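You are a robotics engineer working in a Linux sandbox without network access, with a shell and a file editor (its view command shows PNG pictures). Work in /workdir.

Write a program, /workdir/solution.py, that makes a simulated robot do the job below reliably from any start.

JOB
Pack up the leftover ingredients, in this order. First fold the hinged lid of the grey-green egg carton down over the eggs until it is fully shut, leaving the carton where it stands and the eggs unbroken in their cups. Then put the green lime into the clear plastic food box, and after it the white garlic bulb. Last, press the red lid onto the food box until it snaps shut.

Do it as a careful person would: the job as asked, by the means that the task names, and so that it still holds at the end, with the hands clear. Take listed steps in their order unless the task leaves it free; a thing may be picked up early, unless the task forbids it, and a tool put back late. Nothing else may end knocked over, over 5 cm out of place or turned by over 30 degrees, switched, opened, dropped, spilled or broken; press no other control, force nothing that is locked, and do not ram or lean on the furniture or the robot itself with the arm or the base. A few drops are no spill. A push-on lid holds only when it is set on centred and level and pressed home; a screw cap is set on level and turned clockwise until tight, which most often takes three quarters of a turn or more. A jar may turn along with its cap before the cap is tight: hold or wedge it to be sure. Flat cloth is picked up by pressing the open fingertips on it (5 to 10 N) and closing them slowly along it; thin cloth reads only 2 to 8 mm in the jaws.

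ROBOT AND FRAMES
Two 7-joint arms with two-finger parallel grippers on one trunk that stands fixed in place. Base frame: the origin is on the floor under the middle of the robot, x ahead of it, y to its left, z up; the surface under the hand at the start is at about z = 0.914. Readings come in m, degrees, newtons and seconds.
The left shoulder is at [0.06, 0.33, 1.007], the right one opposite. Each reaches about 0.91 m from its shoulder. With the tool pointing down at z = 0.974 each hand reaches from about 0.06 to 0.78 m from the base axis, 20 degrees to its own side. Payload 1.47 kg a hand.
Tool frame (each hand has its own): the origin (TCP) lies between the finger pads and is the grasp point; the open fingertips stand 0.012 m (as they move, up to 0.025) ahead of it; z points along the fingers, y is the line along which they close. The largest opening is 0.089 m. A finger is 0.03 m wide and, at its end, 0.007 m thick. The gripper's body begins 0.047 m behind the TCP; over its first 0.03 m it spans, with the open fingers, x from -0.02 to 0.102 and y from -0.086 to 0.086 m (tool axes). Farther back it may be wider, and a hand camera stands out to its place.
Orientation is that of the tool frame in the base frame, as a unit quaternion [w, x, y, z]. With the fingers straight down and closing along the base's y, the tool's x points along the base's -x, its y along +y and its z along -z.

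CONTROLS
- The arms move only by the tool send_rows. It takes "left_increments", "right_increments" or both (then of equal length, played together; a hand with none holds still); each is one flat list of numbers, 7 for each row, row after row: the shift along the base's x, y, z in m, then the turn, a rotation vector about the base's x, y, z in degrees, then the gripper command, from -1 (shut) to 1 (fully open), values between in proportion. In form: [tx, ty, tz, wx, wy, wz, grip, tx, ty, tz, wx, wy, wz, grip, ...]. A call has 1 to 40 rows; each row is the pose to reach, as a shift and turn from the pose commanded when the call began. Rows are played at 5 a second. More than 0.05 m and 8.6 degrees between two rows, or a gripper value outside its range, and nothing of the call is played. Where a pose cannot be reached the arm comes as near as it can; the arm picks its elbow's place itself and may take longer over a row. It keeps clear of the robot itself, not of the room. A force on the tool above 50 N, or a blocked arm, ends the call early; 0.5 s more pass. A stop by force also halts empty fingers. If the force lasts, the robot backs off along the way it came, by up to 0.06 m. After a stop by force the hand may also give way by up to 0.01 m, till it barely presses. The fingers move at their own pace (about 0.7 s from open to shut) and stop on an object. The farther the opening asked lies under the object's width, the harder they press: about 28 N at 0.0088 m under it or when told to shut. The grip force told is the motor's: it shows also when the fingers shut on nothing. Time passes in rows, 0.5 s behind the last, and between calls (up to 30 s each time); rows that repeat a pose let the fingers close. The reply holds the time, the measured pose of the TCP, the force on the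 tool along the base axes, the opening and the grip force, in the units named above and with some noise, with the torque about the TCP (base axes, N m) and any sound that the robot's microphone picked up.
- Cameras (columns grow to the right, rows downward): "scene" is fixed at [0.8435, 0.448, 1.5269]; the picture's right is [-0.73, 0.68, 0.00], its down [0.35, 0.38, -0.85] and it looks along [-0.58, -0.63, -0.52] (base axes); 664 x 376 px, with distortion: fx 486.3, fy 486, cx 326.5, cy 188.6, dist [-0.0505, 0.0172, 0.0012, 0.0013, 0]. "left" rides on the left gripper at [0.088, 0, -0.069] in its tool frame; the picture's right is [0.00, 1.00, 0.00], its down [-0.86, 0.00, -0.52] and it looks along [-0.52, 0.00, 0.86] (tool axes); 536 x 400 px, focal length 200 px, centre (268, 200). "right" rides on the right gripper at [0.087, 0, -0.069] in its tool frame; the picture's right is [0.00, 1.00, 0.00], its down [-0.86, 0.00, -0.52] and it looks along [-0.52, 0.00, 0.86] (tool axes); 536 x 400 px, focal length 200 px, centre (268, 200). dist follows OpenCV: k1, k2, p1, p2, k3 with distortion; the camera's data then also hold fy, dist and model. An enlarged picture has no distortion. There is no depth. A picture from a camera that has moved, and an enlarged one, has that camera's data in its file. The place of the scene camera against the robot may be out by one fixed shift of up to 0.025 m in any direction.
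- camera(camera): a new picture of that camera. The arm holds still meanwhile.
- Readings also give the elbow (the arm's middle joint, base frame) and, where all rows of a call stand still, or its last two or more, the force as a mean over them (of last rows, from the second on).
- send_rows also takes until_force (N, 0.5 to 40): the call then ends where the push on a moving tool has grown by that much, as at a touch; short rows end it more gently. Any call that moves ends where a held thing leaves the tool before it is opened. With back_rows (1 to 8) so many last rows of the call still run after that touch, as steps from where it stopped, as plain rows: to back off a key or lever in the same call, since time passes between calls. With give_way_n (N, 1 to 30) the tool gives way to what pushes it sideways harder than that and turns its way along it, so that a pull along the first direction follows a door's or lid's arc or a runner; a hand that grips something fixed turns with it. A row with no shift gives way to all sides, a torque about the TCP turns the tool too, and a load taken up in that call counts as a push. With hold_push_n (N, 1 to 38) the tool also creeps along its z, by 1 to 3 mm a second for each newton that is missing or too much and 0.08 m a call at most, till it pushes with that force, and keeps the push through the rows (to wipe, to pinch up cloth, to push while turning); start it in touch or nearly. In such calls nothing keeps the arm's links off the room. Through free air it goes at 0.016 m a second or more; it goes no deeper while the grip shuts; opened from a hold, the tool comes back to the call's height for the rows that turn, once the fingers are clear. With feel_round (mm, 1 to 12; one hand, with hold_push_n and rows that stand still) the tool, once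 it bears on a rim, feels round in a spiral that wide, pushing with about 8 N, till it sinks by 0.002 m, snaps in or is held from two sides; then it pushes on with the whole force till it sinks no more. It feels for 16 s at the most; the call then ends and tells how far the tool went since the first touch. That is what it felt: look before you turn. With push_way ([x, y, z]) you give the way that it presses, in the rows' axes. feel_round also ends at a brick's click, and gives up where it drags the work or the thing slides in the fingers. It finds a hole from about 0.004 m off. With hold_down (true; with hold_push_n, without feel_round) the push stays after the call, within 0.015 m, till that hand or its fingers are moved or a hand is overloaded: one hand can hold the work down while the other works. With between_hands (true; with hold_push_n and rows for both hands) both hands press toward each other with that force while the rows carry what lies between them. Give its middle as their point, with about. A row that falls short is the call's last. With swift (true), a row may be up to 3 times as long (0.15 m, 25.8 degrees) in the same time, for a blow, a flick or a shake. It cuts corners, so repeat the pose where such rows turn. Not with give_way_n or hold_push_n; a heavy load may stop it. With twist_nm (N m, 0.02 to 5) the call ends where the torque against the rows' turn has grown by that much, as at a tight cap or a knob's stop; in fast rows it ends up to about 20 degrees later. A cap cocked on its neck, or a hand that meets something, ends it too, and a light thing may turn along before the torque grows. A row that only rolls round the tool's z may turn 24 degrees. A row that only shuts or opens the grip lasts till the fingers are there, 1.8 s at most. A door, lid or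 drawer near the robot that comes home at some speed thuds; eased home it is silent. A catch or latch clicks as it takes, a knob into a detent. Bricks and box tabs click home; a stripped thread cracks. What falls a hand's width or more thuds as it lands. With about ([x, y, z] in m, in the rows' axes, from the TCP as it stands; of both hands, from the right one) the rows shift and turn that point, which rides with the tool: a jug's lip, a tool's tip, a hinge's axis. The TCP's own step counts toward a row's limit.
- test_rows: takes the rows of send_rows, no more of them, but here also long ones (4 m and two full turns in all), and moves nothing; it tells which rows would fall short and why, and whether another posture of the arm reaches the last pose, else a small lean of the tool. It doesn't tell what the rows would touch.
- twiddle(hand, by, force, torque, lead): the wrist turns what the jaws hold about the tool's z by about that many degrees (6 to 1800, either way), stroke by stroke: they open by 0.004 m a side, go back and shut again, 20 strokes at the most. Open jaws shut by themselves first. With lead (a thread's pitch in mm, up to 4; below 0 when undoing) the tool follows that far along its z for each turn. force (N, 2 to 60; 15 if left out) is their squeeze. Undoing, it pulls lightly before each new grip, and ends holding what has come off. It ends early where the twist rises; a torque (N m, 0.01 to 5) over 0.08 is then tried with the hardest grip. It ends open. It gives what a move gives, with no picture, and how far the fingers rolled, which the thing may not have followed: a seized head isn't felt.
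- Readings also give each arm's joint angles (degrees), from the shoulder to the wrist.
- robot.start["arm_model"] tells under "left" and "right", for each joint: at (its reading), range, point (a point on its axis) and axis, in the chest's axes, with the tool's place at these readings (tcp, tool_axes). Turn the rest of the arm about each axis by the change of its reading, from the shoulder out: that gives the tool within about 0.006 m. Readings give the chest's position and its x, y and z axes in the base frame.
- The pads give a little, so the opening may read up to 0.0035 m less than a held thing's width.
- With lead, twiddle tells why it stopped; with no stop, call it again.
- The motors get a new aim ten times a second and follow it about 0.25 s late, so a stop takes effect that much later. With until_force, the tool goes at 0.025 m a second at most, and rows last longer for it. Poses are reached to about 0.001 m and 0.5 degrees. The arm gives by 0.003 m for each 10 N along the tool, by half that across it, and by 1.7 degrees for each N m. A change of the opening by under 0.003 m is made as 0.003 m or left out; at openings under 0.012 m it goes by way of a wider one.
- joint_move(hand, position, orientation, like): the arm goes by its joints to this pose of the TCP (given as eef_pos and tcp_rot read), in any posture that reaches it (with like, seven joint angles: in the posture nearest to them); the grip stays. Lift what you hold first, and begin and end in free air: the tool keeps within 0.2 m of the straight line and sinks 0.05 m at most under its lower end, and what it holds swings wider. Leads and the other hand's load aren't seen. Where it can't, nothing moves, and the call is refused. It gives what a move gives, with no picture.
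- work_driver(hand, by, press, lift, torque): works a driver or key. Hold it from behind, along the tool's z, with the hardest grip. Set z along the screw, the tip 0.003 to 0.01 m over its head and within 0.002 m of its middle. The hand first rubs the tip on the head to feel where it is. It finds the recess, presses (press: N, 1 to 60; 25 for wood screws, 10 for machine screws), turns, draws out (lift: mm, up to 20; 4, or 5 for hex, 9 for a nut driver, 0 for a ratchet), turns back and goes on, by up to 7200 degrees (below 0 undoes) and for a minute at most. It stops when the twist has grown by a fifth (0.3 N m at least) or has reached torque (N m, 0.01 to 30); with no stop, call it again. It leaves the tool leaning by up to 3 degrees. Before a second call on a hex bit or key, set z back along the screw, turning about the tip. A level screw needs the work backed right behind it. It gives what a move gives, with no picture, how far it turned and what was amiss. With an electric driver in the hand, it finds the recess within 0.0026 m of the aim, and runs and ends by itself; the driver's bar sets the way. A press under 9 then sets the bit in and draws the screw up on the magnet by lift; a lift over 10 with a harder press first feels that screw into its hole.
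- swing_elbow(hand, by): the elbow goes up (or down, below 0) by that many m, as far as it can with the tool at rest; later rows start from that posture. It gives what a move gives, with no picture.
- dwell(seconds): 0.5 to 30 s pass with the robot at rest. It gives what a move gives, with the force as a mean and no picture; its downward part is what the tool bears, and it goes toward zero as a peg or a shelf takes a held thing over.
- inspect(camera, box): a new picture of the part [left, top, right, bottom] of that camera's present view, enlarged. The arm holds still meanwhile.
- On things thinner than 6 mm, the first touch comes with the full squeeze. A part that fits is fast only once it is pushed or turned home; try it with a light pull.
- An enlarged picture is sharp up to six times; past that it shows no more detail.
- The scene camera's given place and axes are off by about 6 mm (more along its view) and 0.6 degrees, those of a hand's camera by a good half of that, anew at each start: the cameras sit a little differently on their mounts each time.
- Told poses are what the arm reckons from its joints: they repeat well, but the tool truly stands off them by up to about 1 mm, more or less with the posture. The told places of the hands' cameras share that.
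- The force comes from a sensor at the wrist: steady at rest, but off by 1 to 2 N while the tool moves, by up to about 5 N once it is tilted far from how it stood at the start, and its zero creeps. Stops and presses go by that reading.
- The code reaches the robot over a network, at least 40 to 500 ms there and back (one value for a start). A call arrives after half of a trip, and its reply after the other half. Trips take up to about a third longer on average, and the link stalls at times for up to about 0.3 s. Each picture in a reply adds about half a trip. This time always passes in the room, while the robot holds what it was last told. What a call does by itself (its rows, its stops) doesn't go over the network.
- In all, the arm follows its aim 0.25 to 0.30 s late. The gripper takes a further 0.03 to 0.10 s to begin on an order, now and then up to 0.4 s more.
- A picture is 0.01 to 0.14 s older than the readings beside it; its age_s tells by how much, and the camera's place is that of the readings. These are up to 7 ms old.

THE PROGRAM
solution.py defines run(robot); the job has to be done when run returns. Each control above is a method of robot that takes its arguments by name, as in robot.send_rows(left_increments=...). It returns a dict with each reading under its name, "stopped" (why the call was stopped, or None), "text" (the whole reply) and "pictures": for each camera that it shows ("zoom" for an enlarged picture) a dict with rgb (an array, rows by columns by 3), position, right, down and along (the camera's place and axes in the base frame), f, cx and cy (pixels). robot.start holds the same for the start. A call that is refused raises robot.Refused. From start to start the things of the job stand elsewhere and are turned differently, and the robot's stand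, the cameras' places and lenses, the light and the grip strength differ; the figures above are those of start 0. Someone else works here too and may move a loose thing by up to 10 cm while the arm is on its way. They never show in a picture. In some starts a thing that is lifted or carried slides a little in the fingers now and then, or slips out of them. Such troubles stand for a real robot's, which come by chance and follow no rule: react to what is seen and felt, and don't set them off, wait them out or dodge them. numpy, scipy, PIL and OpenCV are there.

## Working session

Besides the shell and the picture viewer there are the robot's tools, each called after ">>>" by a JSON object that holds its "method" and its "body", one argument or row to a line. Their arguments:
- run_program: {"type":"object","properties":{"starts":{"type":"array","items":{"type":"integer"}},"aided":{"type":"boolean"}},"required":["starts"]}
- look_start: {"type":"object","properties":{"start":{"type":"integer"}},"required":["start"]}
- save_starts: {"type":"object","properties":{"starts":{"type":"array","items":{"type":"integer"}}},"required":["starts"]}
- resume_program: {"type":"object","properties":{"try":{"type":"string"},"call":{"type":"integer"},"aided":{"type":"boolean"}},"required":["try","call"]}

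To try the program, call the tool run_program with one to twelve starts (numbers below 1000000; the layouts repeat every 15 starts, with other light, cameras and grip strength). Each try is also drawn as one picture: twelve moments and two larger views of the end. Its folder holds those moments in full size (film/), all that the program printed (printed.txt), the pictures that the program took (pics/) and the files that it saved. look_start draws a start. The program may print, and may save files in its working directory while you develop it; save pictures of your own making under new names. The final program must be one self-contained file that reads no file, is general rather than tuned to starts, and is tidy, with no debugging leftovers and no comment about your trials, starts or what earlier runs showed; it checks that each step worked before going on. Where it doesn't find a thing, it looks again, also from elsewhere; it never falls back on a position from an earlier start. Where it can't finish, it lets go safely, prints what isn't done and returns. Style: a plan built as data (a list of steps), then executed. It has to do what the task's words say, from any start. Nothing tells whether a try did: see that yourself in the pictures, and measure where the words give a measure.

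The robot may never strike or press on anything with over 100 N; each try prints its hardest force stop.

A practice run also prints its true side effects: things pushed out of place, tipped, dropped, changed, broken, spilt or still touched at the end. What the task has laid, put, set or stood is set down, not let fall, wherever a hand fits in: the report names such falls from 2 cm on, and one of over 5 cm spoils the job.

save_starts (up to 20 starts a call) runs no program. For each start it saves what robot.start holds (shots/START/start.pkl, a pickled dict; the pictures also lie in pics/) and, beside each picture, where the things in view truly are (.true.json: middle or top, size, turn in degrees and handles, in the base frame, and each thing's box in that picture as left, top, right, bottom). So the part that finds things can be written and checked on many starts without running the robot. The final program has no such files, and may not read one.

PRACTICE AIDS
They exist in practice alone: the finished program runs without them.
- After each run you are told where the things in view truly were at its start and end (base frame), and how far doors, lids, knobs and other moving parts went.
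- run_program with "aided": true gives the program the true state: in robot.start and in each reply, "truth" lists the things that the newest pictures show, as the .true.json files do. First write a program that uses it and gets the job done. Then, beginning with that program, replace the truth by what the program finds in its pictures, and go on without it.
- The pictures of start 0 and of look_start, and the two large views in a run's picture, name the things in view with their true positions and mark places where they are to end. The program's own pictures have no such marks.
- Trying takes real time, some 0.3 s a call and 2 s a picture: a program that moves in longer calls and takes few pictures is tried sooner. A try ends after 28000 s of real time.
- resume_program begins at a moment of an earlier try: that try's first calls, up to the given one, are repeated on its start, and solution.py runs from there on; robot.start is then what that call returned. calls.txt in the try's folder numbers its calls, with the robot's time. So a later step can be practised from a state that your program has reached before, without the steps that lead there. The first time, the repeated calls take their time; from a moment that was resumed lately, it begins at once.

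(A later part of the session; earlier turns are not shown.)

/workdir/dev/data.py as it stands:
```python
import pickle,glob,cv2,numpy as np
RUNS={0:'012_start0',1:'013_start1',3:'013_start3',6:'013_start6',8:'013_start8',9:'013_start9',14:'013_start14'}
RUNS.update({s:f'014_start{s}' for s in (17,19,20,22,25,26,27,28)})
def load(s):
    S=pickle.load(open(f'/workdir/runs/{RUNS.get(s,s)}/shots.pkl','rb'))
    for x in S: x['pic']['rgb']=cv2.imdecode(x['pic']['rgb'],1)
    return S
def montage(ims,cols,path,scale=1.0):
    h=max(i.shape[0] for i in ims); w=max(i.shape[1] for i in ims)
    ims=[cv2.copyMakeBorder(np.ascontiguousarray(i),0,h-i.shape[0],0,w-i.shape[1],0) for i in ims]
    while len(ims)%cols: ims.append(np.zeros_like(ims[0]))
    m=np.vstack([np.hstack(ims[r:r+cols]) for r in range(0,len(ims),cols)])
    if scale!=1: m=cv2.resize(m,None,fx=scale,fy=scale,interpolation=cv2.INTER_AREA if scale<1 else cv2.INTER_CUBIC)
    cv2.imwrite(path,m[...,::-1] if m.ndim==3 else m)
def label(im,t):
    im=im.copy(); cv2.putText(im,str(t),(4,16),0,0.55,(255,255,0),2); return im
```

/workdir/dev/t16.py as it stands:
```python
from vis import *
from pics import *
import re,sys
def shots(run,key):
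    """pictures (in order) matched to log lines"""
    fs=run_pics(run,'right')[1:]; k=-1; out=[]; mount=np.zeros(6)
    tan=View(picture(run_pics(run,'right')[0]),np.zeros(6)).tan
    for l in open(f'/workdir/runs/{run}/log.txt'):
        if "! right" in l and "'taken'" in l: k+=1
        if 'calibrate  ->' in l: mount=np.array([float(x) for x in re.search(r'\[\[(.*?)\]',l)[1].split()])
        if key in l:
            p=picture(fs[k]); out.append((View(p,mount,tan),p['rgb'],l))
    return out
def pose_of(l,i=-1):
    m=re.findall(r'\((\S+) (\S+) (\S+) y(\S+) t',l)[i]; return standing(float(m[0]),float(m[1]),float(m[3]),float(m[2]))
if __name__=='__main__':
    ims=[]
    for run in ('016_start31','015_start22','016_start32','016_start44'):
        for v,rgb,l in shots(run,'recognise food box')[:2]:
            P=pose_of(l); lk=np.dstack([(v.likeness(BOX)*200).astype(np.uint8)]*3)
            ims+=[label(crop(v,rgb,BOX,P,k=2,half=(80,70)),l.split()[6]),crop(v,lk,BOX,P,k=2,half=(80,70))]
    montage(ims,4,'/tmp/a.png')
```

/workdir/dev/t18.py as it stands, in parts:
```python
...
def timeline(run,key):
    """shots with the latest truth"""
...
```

```bash
cd /workdir; cat dev/p_job.py
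```

```text
# ---------------------------------------------------------------- the job

CARTON_SURVEY = [(0.45, 0.20), (0.45, 0.00), (0.45, 0.40)]
OVER_CARTON_Z = 1.13
LEFT_REST = Pose(np.array([0.3, 0.42, 1.2]), pointing_down(200))

SURVEY = [((0.50, -0.12), 90), ((0.50, -0.36), 90), ((0.50, -0.20), -90), ((0.45, 0.08), 110), ((0.45, -0.55), 90)]
WORKTOP = (0.5, -0.2), (0.33, 0.5)

FRUIT_WAIST = 0.021
FRUIT_IN_TOOL = fingertip(0.05) - [0, 0, 0.010]
OVER_RIM = BOX_RIM + 0.018

LID_GRIPS = [Pose(np.array([along, side * 0.0423, 0.0381]), pointing_down(yaw))
             for along in (0, 0.02, -0.02, 0.035, -0.035) for side in (1, -1) for yaw in (0, 180)]
LID_TOP = 0.0125
HOOK_TILT = 20


def both_ways(pose):
    return [pose, pose.nudged([0, 0, 0], [0, 0, np.pi])]


def hooking(box, grip, tilt, inward, lift):
    """The hand's pose with the lid's skirt, on the held side, that far in from the box's rim and above it."""
    side = np.sign(grip.pos[1])
    lid = Pose.putting([0, side * 0.0457, 0], [0, side * (0.045 - inward), BOX_RIM + lift], turn([-side, 0, 0], tilt))
    return box @ lid @ grip


def sits_on_box(lid, proud=0.0045):
    return -0.0045 < lid.pos[2] - COUNTER_Z - LID_SEAT < proud and lid.tilt < 4


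def out_from_under(box, thing, pose):
    """The shift that takes a thing lying beside the box clear of the overhanging rim."""
    under = within_rim(box, pose.to_base(thing.shape.points.reshape(-1, 3)), 0.014).any()
    return 0.02 * heading(bearing(pose.pos - box.pos)) if under else np.zeros(3)


class Job:
    def __init__(self, robot):
        self.left, self.right = Arm(robot, "left"), Arm(robot, "right")
        self.carton = None
        self.places, self.doubted = {}, {}
        self.lid_rest, self.box_drawn, self.pressed_in_vain = None, False, False
        self.carried, self.put_back = None, []
        self.blocked_yaws = []

    # ---- finding things

    def recognise(self, view, thing, middle, span):
        if thing is LID:
            return lid_in(view, middle, span)
        taken = [self.carton] + ([self.places[BOX]] if thing is not BOX and BOX in self.places else [])
        return search(view, thing, middle, span, taken=taken)

    def guesses(self, thing):
        """Where the thing may be: where it was last, then where wide views from several places show it."""
        if thing in self.places:
            yield self.places.pop(thing)
        for spot, twist in SURVEY:
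            target = at_height(spot, COUNTER_Z)
            view = self.right.look_at(target, 0.42, [self.right.outward(target) + twist])
            for other in (BOX, LID, LIME, GARLIC):
                if other not in self.places and (fit := self.recognise(view, other, *WORKTOP)).share > 0.4:
                    self.places[other] = fit.pose
            if thing in self.places:
                yield self.places.pop(thing)

    def locate(self, thing):
        """Find the thing and measure it from straight above. Returns its pose and that view."""
        for guess in self.guesses(thing):
            for _ in range(3):
                view = self.right.look_at(guess.pos + thing.shape.height * UP, 0.19, [guess.yaw + 90, guess.yaw - 90])
                fit = self.recognise(view, thing, guess.pos, (0.15, 0.15))
                centred = fit.share > 0.5 and apart(fit.pose, guess) < 0.03
                if centred:
                    self.places[thing] = fit.pose
                    return fit.pose, view
                if fit.share < 0.4:
                    break
                guess = fit.pose
        raise Setback(f"the {thing.name} is not in sight")

    def confirm(self, view, thing, share):
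        """Check from close by that the thing is where it was measured; a place measured twice over is trusted."""
        place, doubted = self.places[thing], self.doubted.pop(thing, None)
        fit = settle(view, thing, place)
        if (fit.share < share or apart(fit.pose, place) > 0.007) and not (doubted and apart(doubted, place) < 0.004):
            self.doubted[thing] = place
            raise Setback(f"the {thing.name} has been moved")

    def look_into_box(self):
        box, view = self.locate(BOX)
        return contents(view, box)

    # ---- the carton

    def find_carton(self):
        arm = self.left
        for spot in ([self.carton.pos] if self.carton else []) + CARTON_SURVEY:
            target = at_height(spot, COUNTER_Z + 0.05)
            wide = arm.look_at(target, 0.32, [arm.outward(target) - 110], OVER_CARTON_Z)
            if found := carton_in([wide], target, (0.25, 0.25)):
                target = found[0].pos + 0.05 * UP
                close = arm.look_at(target, 0.26, [arm.outward(target) - 20], OVER_CARTON_Z)
                if found := carton_in([wide, close], target, (0.1, 0.1)):
                    self.carton = found[0]
                    return found
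        raise Setback("the egg carton is not in sight")

    def shut_carton(self):
        """Sweep the lid over from behind with the shut fingertips, along its arc, and pat it home."""
        arm = self.left
        carton, angle = self.find_carton()
        stands_open = angle > 20
        rot = arm.easiest(Pose(carton.pos, pointing_down(carton.yaw + yaw)) for yaw in (90, -90)).rot

        def tip_at(lid_angle, above, lift=0.0):
            point = on_carton_lid(lid_angle, (0, 0.085 if stands_open else 0.053, CARTON_LID_DEPTH + above))
            return arm.within_reach(fingertip(0), carton.to_base(point) + lift * UP, rot)

        arm.heard = ""
        if stands_open:
            arm.travel(tip_at(angle + 12, 0.02, lift=0.065), arm.pose.pos[2], opening=0)
            found = carton_in([arm.look()], carton.pos, (0.1, 0.1), near=(carton, angle))
            if not found or apart(found[0], carton) > 0.018:
                raise Setback("the egg carton has been moved")
            arm.go(tip_at(angle + 12, 0.02), pace=0.01, until_force=4)
            arm.move(*[tip_at(a, 0.014) for a in np.arange(angle + 3, 9, -3)], until_force=8)
        arm.go(tip_at(8, 0.004), opening=0)
        touched = arm.feel(arm.pose.raised(-0.025), 4)
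        if touched and "click" not in arm.heard:
            arm.push(12)
        top = arm.pose.to_base(fingertip(0))[2] - COUNTER_Z
        view = arm.look_at(carton.pos + 0.05 * UP, 0.26, [arm.outward(carton.pos) - 20], OVER_CARTON_Z)
        found = carton_in([view], carton.pos, (0.1, 0.1), near=(carton, 0))
        if not (touched and abs(top - CARTON_TOP) < 0.004 and found and found[1] < 40):
            raise Setback("the carton's lid is not fully down")
        arm.travel(LEFT_REST, OVER_CARTON_Z, opening=FULL_GAP)

    # ---- the fruit

    def calibrate_camera(self):
        """The lid's crisp outline, seen from three sides, shows how the right hand's camera is mounted."""
        arm = self.right
        lid, _ = self.locate(LID)
        views = [arm.look_at(lid.pos + LID_TOP * UP, height, [arm.outward(lid.pos) + twist], 1.02)
                 for height, twist in ((0.26, 90), (0.17, 0), (0.20, -90))]
        mount, misfit = calibrate(views, standing(*lid.pos[:2], lid.yaw))
        if misfit > 0.0008:
            raise Setback("the views of the lid do not agree")
        arm.mount = mount

    def pack(self, fruit):
        inside = self.look_into_box()
        if fruit not in inside:
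            end = self.clear_end(inside.get(LIME))
            self.pick_fruit(fruit)
            self.put_fruit(end)
            if fruit not in self.look_into_box():
                raise Setback(f"the {fruit.name} does not show in the box")

    def clear_end(self, lime):
        """The way from the box's middle to the end that takes the next fruit; a lime in the way is nudged aside."""
        box = self.places[BOX]
        if lime is None:
            return min((heading(box.yaw), -heading(box.yaw)), key=lambda way: way @ (box.pos - self.right.shoulder))
        side, half = np.copysign(1, lime.pos[0]), LIME.shape.reach(lime.yaw)
        if abs(lime.pos[0]) < half + 0.0075:
            start, end = (box.to_base([side * along, lime.pos[1], BOX_FLOOR + 0.018])
                          for along in (abs(lime.pos[0]) - half - 0.018, BOX_INSIDE[0] - 2 * half - 0.014))
            self.right.shove(start, end, 3)
            self.locate(BOX)
        return -side * heading(box.yaw)

    def pick_fruit(self, fruit):
        arm = self.right
        place, view = self.locate(fruit)
        room, aside = room_round(view, place, self.places[BOX]), out_from_under(self.places[BOX], fruit, place)
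        waist = place.pos + FRUIT_WAIST * UP + aside / 4

        def option(yaw):
            opening = 2 * fruit.shape.reach(yaw + 90 - place.yaw) + 0.018
            pose = arm.within_reach(FRUIT_IN_TOOL, waist, pointing_down(yaw), OVER_RIM)
            beside = [(yaw + side + spread) // 5 % 72 for side in (90, 270) for spread in range(-20, 21, 5)]
            margin = room[beside].min() - opening / 2 - 0.012
            cost = (1500 * max(0, 0.004 - margin) + 300 * max(0, 0.022 - margin) + 1000 * opening
                    + (arm.twist(pose) / 90) ** 6 + 8 * sum(abs(wrap(yaw - old, 180)) < 15 for old in self.blocked_yaws))
            return cost, yaw, opening, pose

        _, yaw, opening, grasp = min(option(yaw) for yaw in range(0, 360, 5))
        arm.travel(grasp.raised(0.06), CRUISE_Z, opening=opening)
        self.confirm(arm.look(), fruit, 0.35)
        if arm.feel(grasp, 3, pace=0.006) and apart(arm.pose, grasp) > 0.005:
            self.blocked_yaws.append(yaw)
            raise Setback(f"a finger met something beside the {fruit.name}")
        arm.set_jaws(0)
        self.carried, self.put_back, self.blocked_yaws = fruit, [arm.pose.shifted(aside)], []
        if not 0.038 < arm.gap < 0.066:
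            raise Setback(f"the {fruit.name} is not in the jaws")
        arm.go(*[grasp.shifted(aside).raised(height) for height in (0.006, OVER_RIM)], pace=0.012)

    def put_fruit(self, end):
        """Set the fruit down at that end of the box, the hand leaning inward to keep clear of the rim."""
        arm = self.right
        box = self.places[BOX]
        spot = box.pos + (0.058 - arm.gap / 2) * end + (BOX_FLOOR + FRUIT_WAIST) * UP
        lean = turn(np.cross(end, UP), 10)
        goal = arm.easiest(arm.within_reach(FRUIT_IN_TOOL, spot, lean * pointing_down(box.yaw + yaw), OVER_RIM)
                           for yaw in (90, -90))
        hover = goal.raised(OVER_RIM - BOX_FLOOR)
        arm.go(hover, pace=0.025)
        self.confirm(arm.look(), BOX, 0.25)
        touched = arm.feel(goal.raised(0.008), 3, pace=0.005) or arm.feel(goal.raised(-0.008), 2)
        if not (touched and arm.holding and arm.pose.pos[2] < goal.pos[2] + 0.014):
            raise Setback("the fruit did not get to the bottom of the box")
        arm.set_jaws(arm.gap + 0.008)
        self.carried = None
        arm.go(hover, pace=0.008)

    # ---- the lid

    def close_box(self):
        lid, view = self.locate(LID)
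        if lid.tilt > 35:
            self.lay_lid_flat(lid)
            raise Setback("the lid leaned on the box")
        if not sits_on_box(lid) or (self.pressed_in_vain and not sits_on_box(lid, proud=0.002)):
            self.right.heard, self.pressed_in_vain = "", False
            box, grip = self.pinch_lid(lid, view)
            self.hook_lid(box, grip)
            lid, _ = self.locate(LID)
            if not sits_on_box(lid):
                raise Setback("the lid does not sit level on the box")
        self.press_lid(lid)
        if not sits_on_box(self.locate(LID)[0]):
            raise Setback("the lid has come up again")

    def lay_lid_flat(self, lid):
        """Push a lid that leans on the box along it, toward the open worktop, until it comes clear."""
        facing = bearing(lid.rot.apply(UP))
        way = max((heading(facing + 90), heading(facing - 90)), key=lambda way: way[:2] @ (WORKTOP[0] - lid.pos[:2]))
        middle = at_height(lid.pos + 0.015 * heading(facing), COUNTER_Z + 0.03)
        self.right.shove(middle - 0.11 * way, middle + 0.07 * way, 6)
        self.places[LID] = standing(*(lid.pos + 0.15 * way)[:2], lid.yaw)

    def free_box(self):
        """Hooking the lid on shifts the box a little, so it is drawn off anything that it stands against."""
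        box, view = self.locate(BOX)
        box = max(both_ways(box), key=lambda pose: pose.to_own(self.right.shoulder)[1])
        behind = box.to_base(grid_round((0, -0.055), (0.06, 0.003), 0.003, BOX_RIM))
        if not self.box_drawn and view.clutter(behind) > 0.5:
            self.box_drawn = True
            self.right.shove(*(box.to_base([0, across, BOX_RIM - 0.008]) for across in (0.025, 0.05)), 5)
            self.locate(BOX)

    def choose_grip(self, lid, view):
        """Where on its rim to pinch the lid, and which way round to take the box, for an easy pick and hook."""
        arm = self.right

        def cost(box, grip):
            pinch, hook = lid @ grip, [hooking(box, grip, tilt, 0.004, 0.01) for tilt in (0, HOOK_TILT)]
            crowded = view.clutter(lid.to_base(grid_round((grip.pos[0], 1.7 * grip.pos[1]), (0.02, 0.012), 0.004, 0)))
            strain = sum((arm.twist(pose) / 100) ** 8 + 1e5 * max(0, arm.stretch(pose) - WRIST_REACH) ** 2
                         for pose in (pinch, *hook))
            toward_back = -np.sign(grip.pos[1]) * box.rot.apply([0, 1, 0])[0]
            return strain + 30 * crowded + 300 * abs(grip.pos[0]) + 2 * toward_back - 1000 * pinch.pos[2]

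        return min(product(both_ways(self.places[BOX]), LID_GRIPS), key=lambda choice: cost(*choice))

    def grip_shown(self, view, grip):
        """The grip as the view shows it; the given one unless the lid has slid in the jaws."""
        expected = self.right.pose @ grip.inverse()
        fit = settle(view, LID, expected, FREE, (0.02, 0.012, 0.008, 0.004, 0.002))
        if fit.share < 0.45 or not self.right.holding:
            raise Setback("the lid is not in the jaws")
        slid = apart(fit.pose, expected) > 0.0032 or (fit.pose.rot * expected.rot.inv()).magnitude() > np.radians(5)
        return fit.pose.inverse() @ self.right.pose if slid else grip

    def pinch_lid(self, lid, view):
        """The lid is wider than the jaws open, so it is taken by the raised rim of a long side."""
        arm, aside = self.right, np.zeros(3)
        if lid.tilt < 1 and lid.pos[2] < COUNTER_Z + 0.001:
            self.free_box()
            aside = out_from_under(self.places[BOX], LID, lid)
            self.lid_rest = lid.shifted(aside)
        box, grip = self.choose_grip(lid, view)
        pinch = arm.within_reach(fingertip(0.03), (lid @ grip).to_base(fingertip(0.03)), (lid @ grip).rot)
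        arm.travel(pinch.nudged([0, 0, -0.025]), CRUISE_Z, opening=0.03)
        self.confirm(arm.look(), LID, 0.4)
        if not arm.feel(pinch.nudged([0, 0, -0.006]), 3, pace=0.004):
            arm.feel(pinch.nudged([0, 0, 0.003]), 2)
        arm.set_jaws(0)
        self.carried, self.put_back = LID, [rest @ grip for rest in both_ways(self.lid_rest or lid)]
        if not 0.009 < arm.gap < 0.015:
            raise Setback("the lid's rim is not in the jaws")
        lowest = lid.to_base(LID.shape.points[0])[:, 2].min()
        clear = arm.pose.shifted(aside)
        arm.go(clear.raised(0.01), clear.raised(max(0.01, COUNTER_Z + OVER_RIM + 0.008 - lowest)), pace=0.01)
        if self.grip_shown(arm.look(), grip) is not grip:
            raise Setback("the lid has slid in the jaws")
        return box, grip

    def hook_lid(self, box, grip):
        """The lid fits too closely to be set straight down: hook its skirt against the rim and swing it level."""
        arm = self.right
        arm.go(hooking(box, grip, HOOK_TILT, 0.005, 0.026), pace=0.025)
        view = arm.look()
        at = partial(hooking, box, self.grip_shown(view, grip))
        self.confirm(view, BOX, 0.15)
        arm.go(at(HOOK_TILT, -0.007, 0.012), pace=0.008)
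        arm.go(at(HOOK_TILT, -0.007, -0.005), pace=0.002, until_force=3)
        arm.feel(at(HOOK_TILT, 0.003, -0.005), 4)
        inward = 0.003 - apart(arm.pose, at(HOOK_TILT, 0.003, -0.005)) if arm.reply["stopped"] else 0.003
        arm.move(*[at(HOOK_TILT * (1 - s), inward + 0.001 * s, -0.005 + 0.001 * s) for s in np.linspace(0, 1, 13)[1:]])
        touched = arm.holding and arm.feel(arm.pose.raised(-0.01), 3)
        if not touched or arm.pose.pos[2] > at(0, 0, -0.005).pos[2]:
            raise Setback("the lid did not slip over the rim")
        arm.set_jaws(0.024)
        self.carried, self.places[LID] = None, box.raised(LID_SEAT)
        arm.go(arm.pose.raised(0.03), pace=0.008)

    def press_lid(self, lid):
        """Press on the middle with the shut fingertips, harder and harder, until the snap is heard."""
        arm = self.right
        middle = at_height(lid.pos, COUNTER_Z + LID_SEAT + LID_TOP)
        goal = arm.easiest(arm.within_reach(fingertip(0), middle, pointing_down(lid.yaw + yaw), 0.02) for yaw in (90, -90))
        arm.go(goal.raised(0.02), opening=0)
        self.confirm(arm.look(), LID, 0.35)
        if not arm.feel(goal.raised(-0.007), 3):
            raise Setback("the fingers did not meet the lid")
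        for force in (12, 20, 28, 38, 38):
            if "snap" not in arm.heard:
                arm.push(force)
        arm.go(goal.raised(0.02), pace=0.005)
        self.pressed_in_vain = "snap" not in arm.heard
        if self.pressed_in_vain:
            raise Setback("the lid did not snap")

    # ---- getting clear

    def put_down(self):
        """Set what the right hand holds down where it came from."""
        arm = self.right
        rest = arm.easiest(self.put_back)
        if np.linalg.norm((arm.pose.pos - rest.pos)[:2]) > 0.01:
            over = rest.raised(OVER_RIM + 0.008)
            arm.move(arm.pose.raised(max(0, over.pos[2] - arm.pose.pos[2])), over, pace=0.02)
        if arm.holding:
            if arm.pose.pos[2] < rest.pos[2] + 0.015 or not arm.feel(rest.raised(0.015), 3, pace=0.005):
                arm.feel(rest.raised(-0.005), 2)
            arm.set_jaws(arm.gap + 0.014)

    def let_go(self):
        """Empty the hands and lift them off the work. What was carried is looked for under the hand next."""
        if self.carried:
            if self.right.holding:
                self.put_down()
            self.places[self.carried] = standing(*self.right.pose.pos[:2], self.right.pose.yaw)
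            self.carried = None
        for arm, clear_z in ((self.right, CRUISE_Z), (self.left, OVER_CARTON_Z)):
            if arm.pose.pos[2] < clear_z:
                arm.move(arm.pose.raised(clear_z - arm.pose.pos[2]), pace=0.01)


@dataclass
class Step:
    """`act` does the step from a fresh look and raises Setback unless it has seen or felt it succeed."""
    goal: str
    act: Callable
    attempts: int = 8


PLAN = [
    Step("fold the egg carton shut", Job.shut_carton),
    Step("calibrate the right hand's camera", Job.calibrate_camera),
    Step("put the lime into the food box", partial(Job.pack, fruit=LIME)),
    Step("put the garlic bulb into the food box", partial(Job.pack, fruit=GARLIC)),
    Step("press the red lid onto the food box", Job.close_box, attempts=12),
]


def attempt(robot, job, goal, act):
    try:
        act(job)
        return True
    except (Setback, robot.Refused) as trouble:
        print(f"{goal}: {trouble}")
        return False


def run(robot):
    job = Job(robot)
    for index, step in enumerate(PLAN):
        for _ in range(step.attempts):
            if attempt(robot, job, step.goal, step.act):
                break
            attempt(robot, job, "let go", Job.let_go)
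        else:
            print("Not done:", "; ".join(left.goal for left in PLAN[index:]))
            return
    print("All done.")
```

```bash
cd /workdir; for s in 95 110 113; do echo "=== $s"; ls runs/027_start$s; grep -n "DROP\|FAULTS\|PRINT" runs/027_start$s/log.txt | head -20; done; awk '/DROP lid/{f=1} f{print; n++} n>25{exit}' runs/027_start95/log.txt
```

```text
=== 95
calls.txt
film
film.png
log.txt
pics
printed.txt
solution.py
11: 14    36 FAULTS {'lime': (2, 0.6996316869193988), 'garlic bulb': (2, 0.5998404887060186), 'lid': (2, 0.7481589341876114)}
37: 35    83 DROP lime 2 0.6996316869193988 (0.6050 -0.1636 1.0264 y26.5 t7.1)
38: 36    84 PRINT put the lime into the food box: the right hand did not get through: the held thing left the tool
72: 68   151 DROP garlic bulb 2 0.5998404887060186 (0.5395 -0.1019 1.0265 y22.2 t6.4)
73: 69   153 PRINT put the garlic bulb into the food box: the right hand did not get through: the held thing left the tool
82: 76   166 PRINT put the garlic bulb into the food box: the garlic bulb has been moved
117:109   227 DROP lid 2 0.7481589341876114 (0.5158 -0.0697 1.0374 y94.7 t16.1)
118:110   228 PRINT press the red lid onto the food box: the right hand did not get through: the held thing left the tool
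148:138   284 PRINT press the red lid onto the food box: the red lid is not in sight
179:159   330 PRINT press the red lid onto the food box: the red lid is not in sight
213:182   378 PRINT press the red lid onto the food box: the red lid is not in sight
236:198   415 PRINT press the red lid onto the food box: the right hand did not get through: it fell short
270:221   462 PRINT press the red lid onto the food box: the red lid is not in sight
295:239   506 PRINT press the red lid onto the food box: the red lid is not in sight
322:262   555 PRINT press the red lid onto the food box: the red lid is not in sight
350:280   599 PRINT press the red lid onto the food box: the red lid is not in sight
375:300   644 PRINT press the red lid onto the food box: the red lid is not in sight
406:320   688 PRINT press the red lid onto the food box: the red lid is not in sight
429:338   731 PRINT press the red lid onto the food box: the red lid is not in sight
430:338   731 PRINT Not done: press the red lid onto the food box
=== 110
calls.txt
film
film.png
log.txt
pics
printed.txt
solution.py
11: 14    33 FAULTS {'lime': (2, 0.523277408772115), 'garlic bulb': (2, 0.6222539154462163), 'lid': (2, 0.7042122204151133)}
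37: 35    73 DROP lime 2 0.523277408772115 (0.5983 -0.1834 1.0262 y35.7 t6.2)
38: 36    75 PRINT put the lime into the food box: the right hand did not get through: the held thing left the tool
71: 68   130 DROP garlic bulb 2 0.6222539154462163 (0.5364 -0.1000 1.0267 y24.0 t6.7)
72: 69   131 PRINT put the garlic bulb into the food box: the right hand did not get through: the held thing left the tool
108:102   189 DROP lid 2 0.7042122204151133 (0.5127 -0.0674 1.0379 y94.9 t16.0)
109:103   190 PRINT press the red lid onto the food box: the right hand did not get through: the held thing left the tool
146:137   245 PRINT press the red lid onto the food box: the red lid is not in sight
184:163   290 PRINT press the red lid onto the food box: the red lid is not in sight
215:190   336 PRINT press the red lid onto the food box: the red lid is not in sight
256:218   383 PRINT press the red lid onto the food box: the red lid is not in sight
287:244   428 PRINT press the red lid onto the food box: the red lid is not in sight
328:272   475 PRINT press the red lid onto the food box: the red lid is not in sight
361:300   522 PRINT press the red lid onto the food box: the red lid is not in sight
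399:326   567 PRINT press the red lid onto the food box: the red lid is not in sight
428:350   610 PRINT press the red lid onto the food box: the red lid is not in sight
469:378   657 PRINT press the red lid onto the food box: the red lid is not in sight
503:406   704 PRINT press the red lid onto the food box: the red lid is not in sight
504:406   704 PRINT Not done: press the red lid onto the food box
=== 113
calls.txt
film
film.png
log.txt
pics
printed.txt
solution.py
11: 14    33 FAULTS {'lime': (3, 0.9078743399239037), 'garlic bulb': (2, 0.6181984520543637), 'lid': (2, 0.7359349399933877)}
36: 31    68 PRINT put the lime into the food box: a finger met something beside the lime
49: 45    93 DROP lime 3 0.30262477997463455 (0.5171 0.0053 1.0025 y-7.6 t10.0)
51: 46    94 PRINT put the lime into the food box: the fruit did not get to the bottom of the box
65: 60   118 DROP garlic bulb 2 0.6181984520543637 (0.5192 -0.0082 1.0268 y1.6 t6.6)
66: 61   119 PRINT put the garlic bulb into the food box: the right hand did not get through: the held thing left the tool
86: 79   148 DROP lid 2 0.7359349399933877 (0.4511 0.0368 1.0373 y83.4 t17.1)
87: 80   150 PRINT press the red lid onto the food box: the right hand did not get through: the held thing left the tool
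107: 98   192 PRINT press the red lid onto the food box: the red lid is not in sight
122:112   228 PRINT press the red lid onto the food box: the red lid is not in sight
137:126   262 PRINT press the red lid onto the food box: the red lid is not in sight
153:140   298 PRINT press the red lid onto the food box: the red lid is not in sight
178:157   339 PRINT press the red lid onto the food box: the red lid is not in sight
203:174   379 PRINT press the red lid onto the food box: the red lid is not in sight
228:191   418 PRINT press the red lid onto the food box: the red lid is not in sight
245:203   447 PRINT press the red lid onto the food box: the right hand did not get through: it fell short
270:220   485 PRINT press the red lid onto the food box: the red lid is not in sight
287:232   514 PRINT press the red lid onto the food box: the right hand did not get through: it fell short
312:249   552 PRINT press the red lid onto the food box: the red lid is not in sight
313:249   552 PRINT Not done: press the red lid onto the food box
109   227 DROP lid 2 0.7481589341876114 (0.5158 -0.0697 1.0374 y94.7 t16.1)
110   228 PRINT press the red lid onto the food box: the right hand did not get through: the held thing left the tool
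113   234     ! right [0.4864, -0.0721, 1.047] [94.4, 9.3, -68.2, 99.1, 8.8, 77.7, 19.7] 1.293 ['taken']
113   234       truth lid [0.557, -0.059, 0.96] -84.0 58
113   234 recognise red lid -> 0.53 (0.5659 -0.0586 0.9575 y95.7 t56.3)
116   237     ! right [0.5362, -0.0618, 1.0906] [75.3, 24.6, -62.0, 77.5, 21.5, 90.3, 10.3] 1.2629 ['taken']
116   237 recognise red lid -> 0.40 (0.5920 -0.0555 0.9529 y97.1 t32.9)
118   239     ! right [0.5612, -0.0594, 1.0847] [67.7, 29.8, -58.7, 70.9, 25.1, 92.3, 6.9] 1.2481 ['taken']
118   239 recognise red lid -> 0.38 (0.5748 -0.0580 0.9464 y96.6 t77.9)
120   244     ! right [0.462, -0.095, 1.2645] [64.8, 11.0, -44.1, 56.1, 8.7, 111.6, -90.9] 1.2872 ['taken']
120   244 recognise red lid -> 0.97 (0.5667 -0.0593 0.9521 y95.4 t56.2)
122   249     ! right [0.5367, -0.0632, 1.0859] [73.6, 22.9, -58.7, 78.8, 19.7, 88.9, 11.8] 1.2659 ['taken']
122   249 recognise red lid -> 0.39 (0.5856 -0.0565 0.9489 y96.5 t49.6)
124   253     ! right [0.5022, -0.3203, 1.2644] [45.3, 12.8, -58.5, 55.3, 12.4, 117.2, -93.3] 1.287 ['taken']
124   253 recognise red lid -> 0.00 (0.5620 -0.1640 0.9140 y120.0 t0.0)
125   259     ! right [0.499, -0.2413, 1.2648] [68.4, 25.4, -93.1, 56.2, 31.1, 119.3, 65.9] 1.2729 []
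126   259     ! right [0.499, -0.2413, 1.2648] [68.4, 25.4, -93.1, 56.2, 31.1, 119.3, 65.9] 1.2729 ['taken']
126   259 recognise red lid -> 0.84 (0.5648 -0.0601 0.9548 y96.3 t56.6)
128   263     ! right [0.5354, -0.0636, 1.088] [80.7, 30.2, -73.3, 77.7, 28.5, 92.6, 5.2] 1.2531 ['taken']
128   263 recognise red lid -> 0.40 (0.5920 -0.0553 0.9530 y97.2 t32.9)
130   266     ! right [0.5621, -0.0582, 1.0864] [71.6, 34.4, -68.3, 70.0, 31.7, 94.6, 2.9] 1.238 ['taken']
130   266 recognise red lid -> 0.38 (0.5738 -0.0577 0.9465 y96.9 t79.1)
132   271     ! right [0.3765, 0.0561, 1.258] [86.5, 12.0, -45.8, 58.4, 9.5, 103.9, -111.4] 1.2861 ['taken']
132   271 recognise red lid -> 0.98 (0.5682 -0.0583 0.9531 y94.1 t57.0)
134   278     ! right [0.5378, -0.0604, 1.0859] [79.5, 29.7, -71.3, 77.6, 28.2, 91.8, 7.9] 1.253 ['taken']
134   278 recognise red lid -> 0.40 (0.5835 -0.0578 0.9493 y94.6 t56.2)
```

```bash
cd /workdir; cat dev/t18.py dev/t24.py; cat dev/vis.py; for s in 110 113; do echo == $s; awk '/DROP lid/{f=1} f{print; n++} n>22{exit}' runs/027_start$s/log.txt | grep -v '!'; done; ls runs/027_start95/pics | head -80 | tr '\n' ' '
```

```text
from t16 import *
def timeline(run,key):
    """shots with the latest truth"""
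    fs=run_pics(run,'right')[1:]; k=-1; out=[]; mount=np.zeros(6); T={}
    tan=View(picture(run_pics(run,'right')[0]),np.zeros(6)).tan; prev=None
    for l in open(f'/workdir/runs/{run}/log.txt'):
        if "! right" in l and "'taken'" in l: k+=1
        if 'calibrate  ->' in l: mount=np.array([float(x) for x in re.search(r'\[\[(.*?)\]',l)[1].split()])
        m=re.search(r'truth (.*?) \[(.*?)\] (\S+) (\S+)',l)
        if m: T[m[1]]=(np.array(eval('['+m[2]+']')),float(m[3]),float(m[4]))
        if key in l:
            p=picture(fs[k]); out.append((View(p,mount,tan),p['rgb'],l,dict(T),prev))
        prev=l
    return out
if __name__=='__main__':
    ims=[]
    for run in sorted(r for r in os.listdir('../runs') if r[:3] in('021',)):
        seen=set()
        for v,rgb,l,T,prev in timeline(run,'contents'):
            box=pose_of(prev); g=T['garlic bulb']; inb=(np.abs(box.to_own(g[0])[:2])<(0.07,0.04)).all()
            spots=grid_round((0, 0), (0.05, 0.012), 0.002, BOX_FLOOR); c=contents(v,box)
            if LIME in c: spots = spots[np.linalg.norm(spots - c[LIME].pos, axis=1) > 0.035]
            r=ribs(v,box.to_base(spots)).max()
            print(run,l.split()[0],'in' if inb else '--','tilt',g[2],'ribs %.4f'%r,'lime' if LIME in c else '',(np.abs(box.to_own(T['lime'][0])[:2])<(0.07,0.04)).all())
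            if inb and g[2]>15 and g[2] not in seen: seen.add(g[2]); ims.append(label(crop(v,rgb,BOX,box,k=2,half=(100,70)),'%s %.3f'%(run[-2:],r)))
        for v,rgb,l,T,prev in timeline(run,'recognise garlic'):
            g=T['garlic bulb']
            if g[2]>15 and 'None' not in l: print('   counter',run,g,l.strip()); ims.append(label(crop(v,rgb,GARLIC,pose_of(l),k=2,half=(100,70)),l.split()[6]))
    montage(ims,3,'/tmp/a.png')
from t18 import *
ims=[]
tl=timeline('026_start95','still_there garlic')
for v,rgb,l,T,prev in tl[1:3]:
    im=rgb.copy(); draw(v,im,GARLIC,pose_of(l.split('was')[1])); ims.append(label(im,'95 '+l.split()[0]))
v=tl[1][0]; ims.append(np.dstack([np.clip(v.likeness(GARLIC)*200,0,255).astype(np.uint8)]*3))
for v,rgb,l,T,prev in timeline('026_start104','recognise food'):
    if l.split()[0] in ('41','65','85'):
        im=rgb.copy(); draw(v,im,BOX,pose_of(l)); ims.append(label(im,'104 '+l.split()[0]))
montage(ims,3,'/tmp/a.png')
from data import *
exec(''.join(open(f'/workdir/dev/p_{n}.py').read() for n in ('geom','vision','arm','job')))
TH={'lime':LIME,'garlic bulb':GARLIC,'food box':BOX,'lid':LID}
def tpose(x,name):
    t=x['truth'][name]; return standing(*t['centre'][:2],t['yaw'],t['foot_top_z'][0])
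def draw(view,rgb,thing,pose,col=(0,255,255),k=1,off=(0,0)):
    P=view.pixels(pose.to_base(thing.shape.outline(pose.to_own(view.camera.pos))))
    for p in P: cv2.circle(rgb,tuple((((p-off)*k-0.5)*16).round().astype(int)),16,col,-1,cv2.LINE_AA,4)
def crop(view,rgb,thing,pose,k=3,half=(65,50)):
    c=view.pixels(pose.pos+UP*thing.shape.height/2).round().astype(int)
    im=cv2.copyMakeBorder(rgb,300,300,300,300,0)[c[1]+300-half[1]:c[1]+300+half[1],c[0]+300-half[0]:c[0]+300+half[0]]
    im=cv2.resize(im,None,fx=k,fy=k,interpolation=cv2.INTER_CUBIC); draw(view,im,thing,pose,k=k,off=c-half); return im
== 110
102   189 DROP lid 2 0.7042122204151133 (0.5127 -0.0674 1.0379 y94.9 t16.0)
103   190 PRINT press the red lid onto the food box: the right hand did not get through: the held thing left the tool
106   195       truth garlic bulb [0.612, -0.032, 0.944] 48.0 0
106   195       truth lid [0.554, -0.059, 0.959] -85.0 55
106   195 recognise red lid -> 0.74 (0.5590 -0.0578 0.9545 y94.8 t52.5)
109   198 recognise red lid -> 0.44 (0.5779 -0.0561 0.9492 y94.7 t47.9)
111   200 recognise red lid -> 0.41 (0.5749 -0.0564 0.9456 y94.4 t61.5)
113   204 recognise red lid -> 0.98 (0.5590 -0.0583 0.9516 y94.4 t52.8)
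115   209 recognise red lid -> 0.43 (0.5793 -0.0559 0.9492 y94.7 t43.7)
117   210 recognise red lid -> 0.41 (0.5757 -0.0566 0.9461 y93.7 t62.0)
119   212 recognise red lid -> 0.42 (0.5763 -0.0571 0.9462 y93.7 t60.1)
121   216 recognise red lid -> 0.00 None
123   221 recognise red lid -> 0.88 (0.5585 -0.0579 0.9540 y95.1 t52.8)
== 113
 79   148 DROP lid 2 0.7359349399933877 (0.4511 0.0368 1.0373 y83.4 t17.1)
 80   150 PRINT press the red lid onto the food box: the right hand did not get through: the held thing left the tool
 83   154       truth lime [0.517, 0.003, 0.942] 44.0 20
 83   154       truth garlic bulb [0.502, -0.014, 0.987] -40.0 40
 83   154       truth lid [0.461, 0.016, 0.963] -75.0 76
 83   154 recognise red lid -> 0.33 (0.5151 0.0159 1.0013 y87.4 t50.5)
 86   161 recognise red lid -> 0.44 (0.4755 0.0183 0.9515 y105.7 t36.1)
 88   165 recognise red lid -> 0.33 (0.5127 0.0176 0.9978 y87.5 t49.9)
 90   169 recognise red lid -> 0.00 None
 92   174 recognise red lid -> 0.31 (0.4425 -0.0300 0.9839 y101.2 t15.3)
 94   182 recognise red lid -> 0.95 (0.4687 0.0188 0.9592 y105.4 t74.7)
 96   188 recognise red lid -> 0.29 (0.5281 0.0312 1.0469 y78.0 t65.8)
 98   192 recognise red lid -> 0.00 None
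 98   192 PRINT press the red lid onto the food box: the red lid is not in sight
000_left.json 000_left.png 000_right.json 000_right.png 000_scene.json 000_scene.png 002_left.json 002_left.png 005_left.json 005_left.png 007_left.json 007_left.png 017_left.json 017_left.png 021_right.json 021_right.png 024_right.json 024_right.png 027_right.json 027_right.png 029_right.json 029_right.png 032_right.json 032_right.png 034_right.json 034_right.png 037_right.json 037_right.png 040_right.json 040_right.png 052_right.json 052_right.png 054_right.json 054_right.png 057_right.json 057_right.png 059_right.json 059_right.png 066_right.json 066_right.png 075_right.json 075_right.png 077_right.json 077_right.png 079_right.json 079_right.png 082_right.json 082_right.png 093_right.json 093_right.png 095_right.json 095_right.png 098_right.json 098_right.png 101_right.json 101_right.png 103_right.json 103_right.png 105_right.json 105_right.png 112_right.json 112_right.png 120_right.json 120_right.png 122_right.json 122_right.png 126_right.json 126_right.png 128_right.json 128_right.png 134_right.json 134_right.png 141_right.json 141_right.png 144_right.json 144_right.png 146_right.json 146_right.png 148_right.json 148_right.png 
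```

View /workdir/runs/027_start95/film.png

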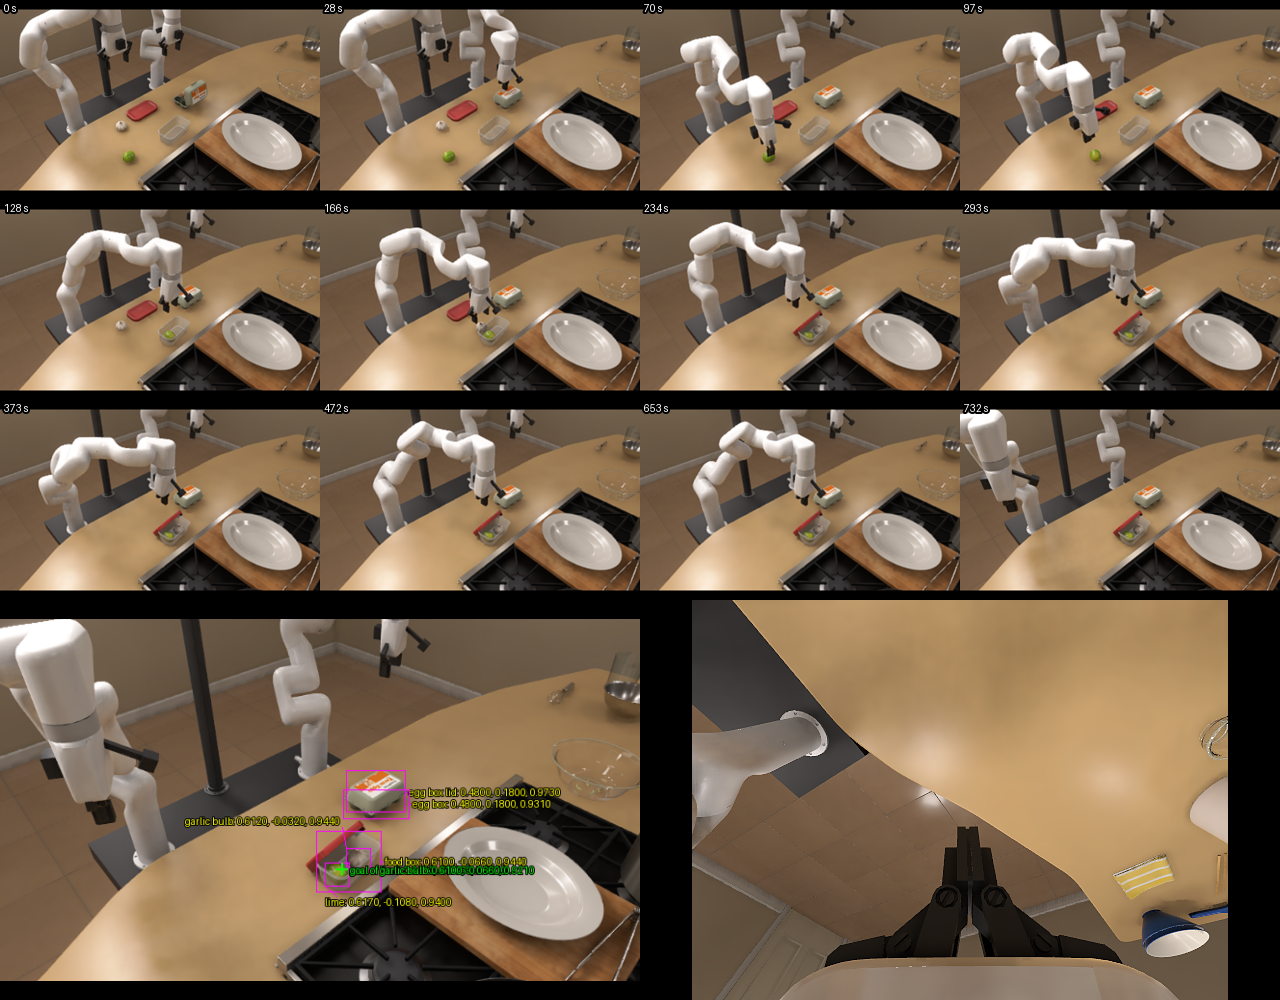

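```bash
cd /workdir/dev; cat > t26.py <<'E'
from t18 import *
ims=[]
for run,ns in (('027_start95',('113','116','120')),('027_start110',('106','109','113')),('027_start113',('83','86','94'))):
    for v,rgb,l,T,prev in timeline(run,'recognise red'):
        if l.split()[0] in ns:
            ims.append(label(rgb.copy(),run[-3:]+' '+l.split()[0]+' '+l.split()[6]))
montage(ims,3,'/tmp/a.png')
E
python3 t26.py
```

```text
(no output)
```

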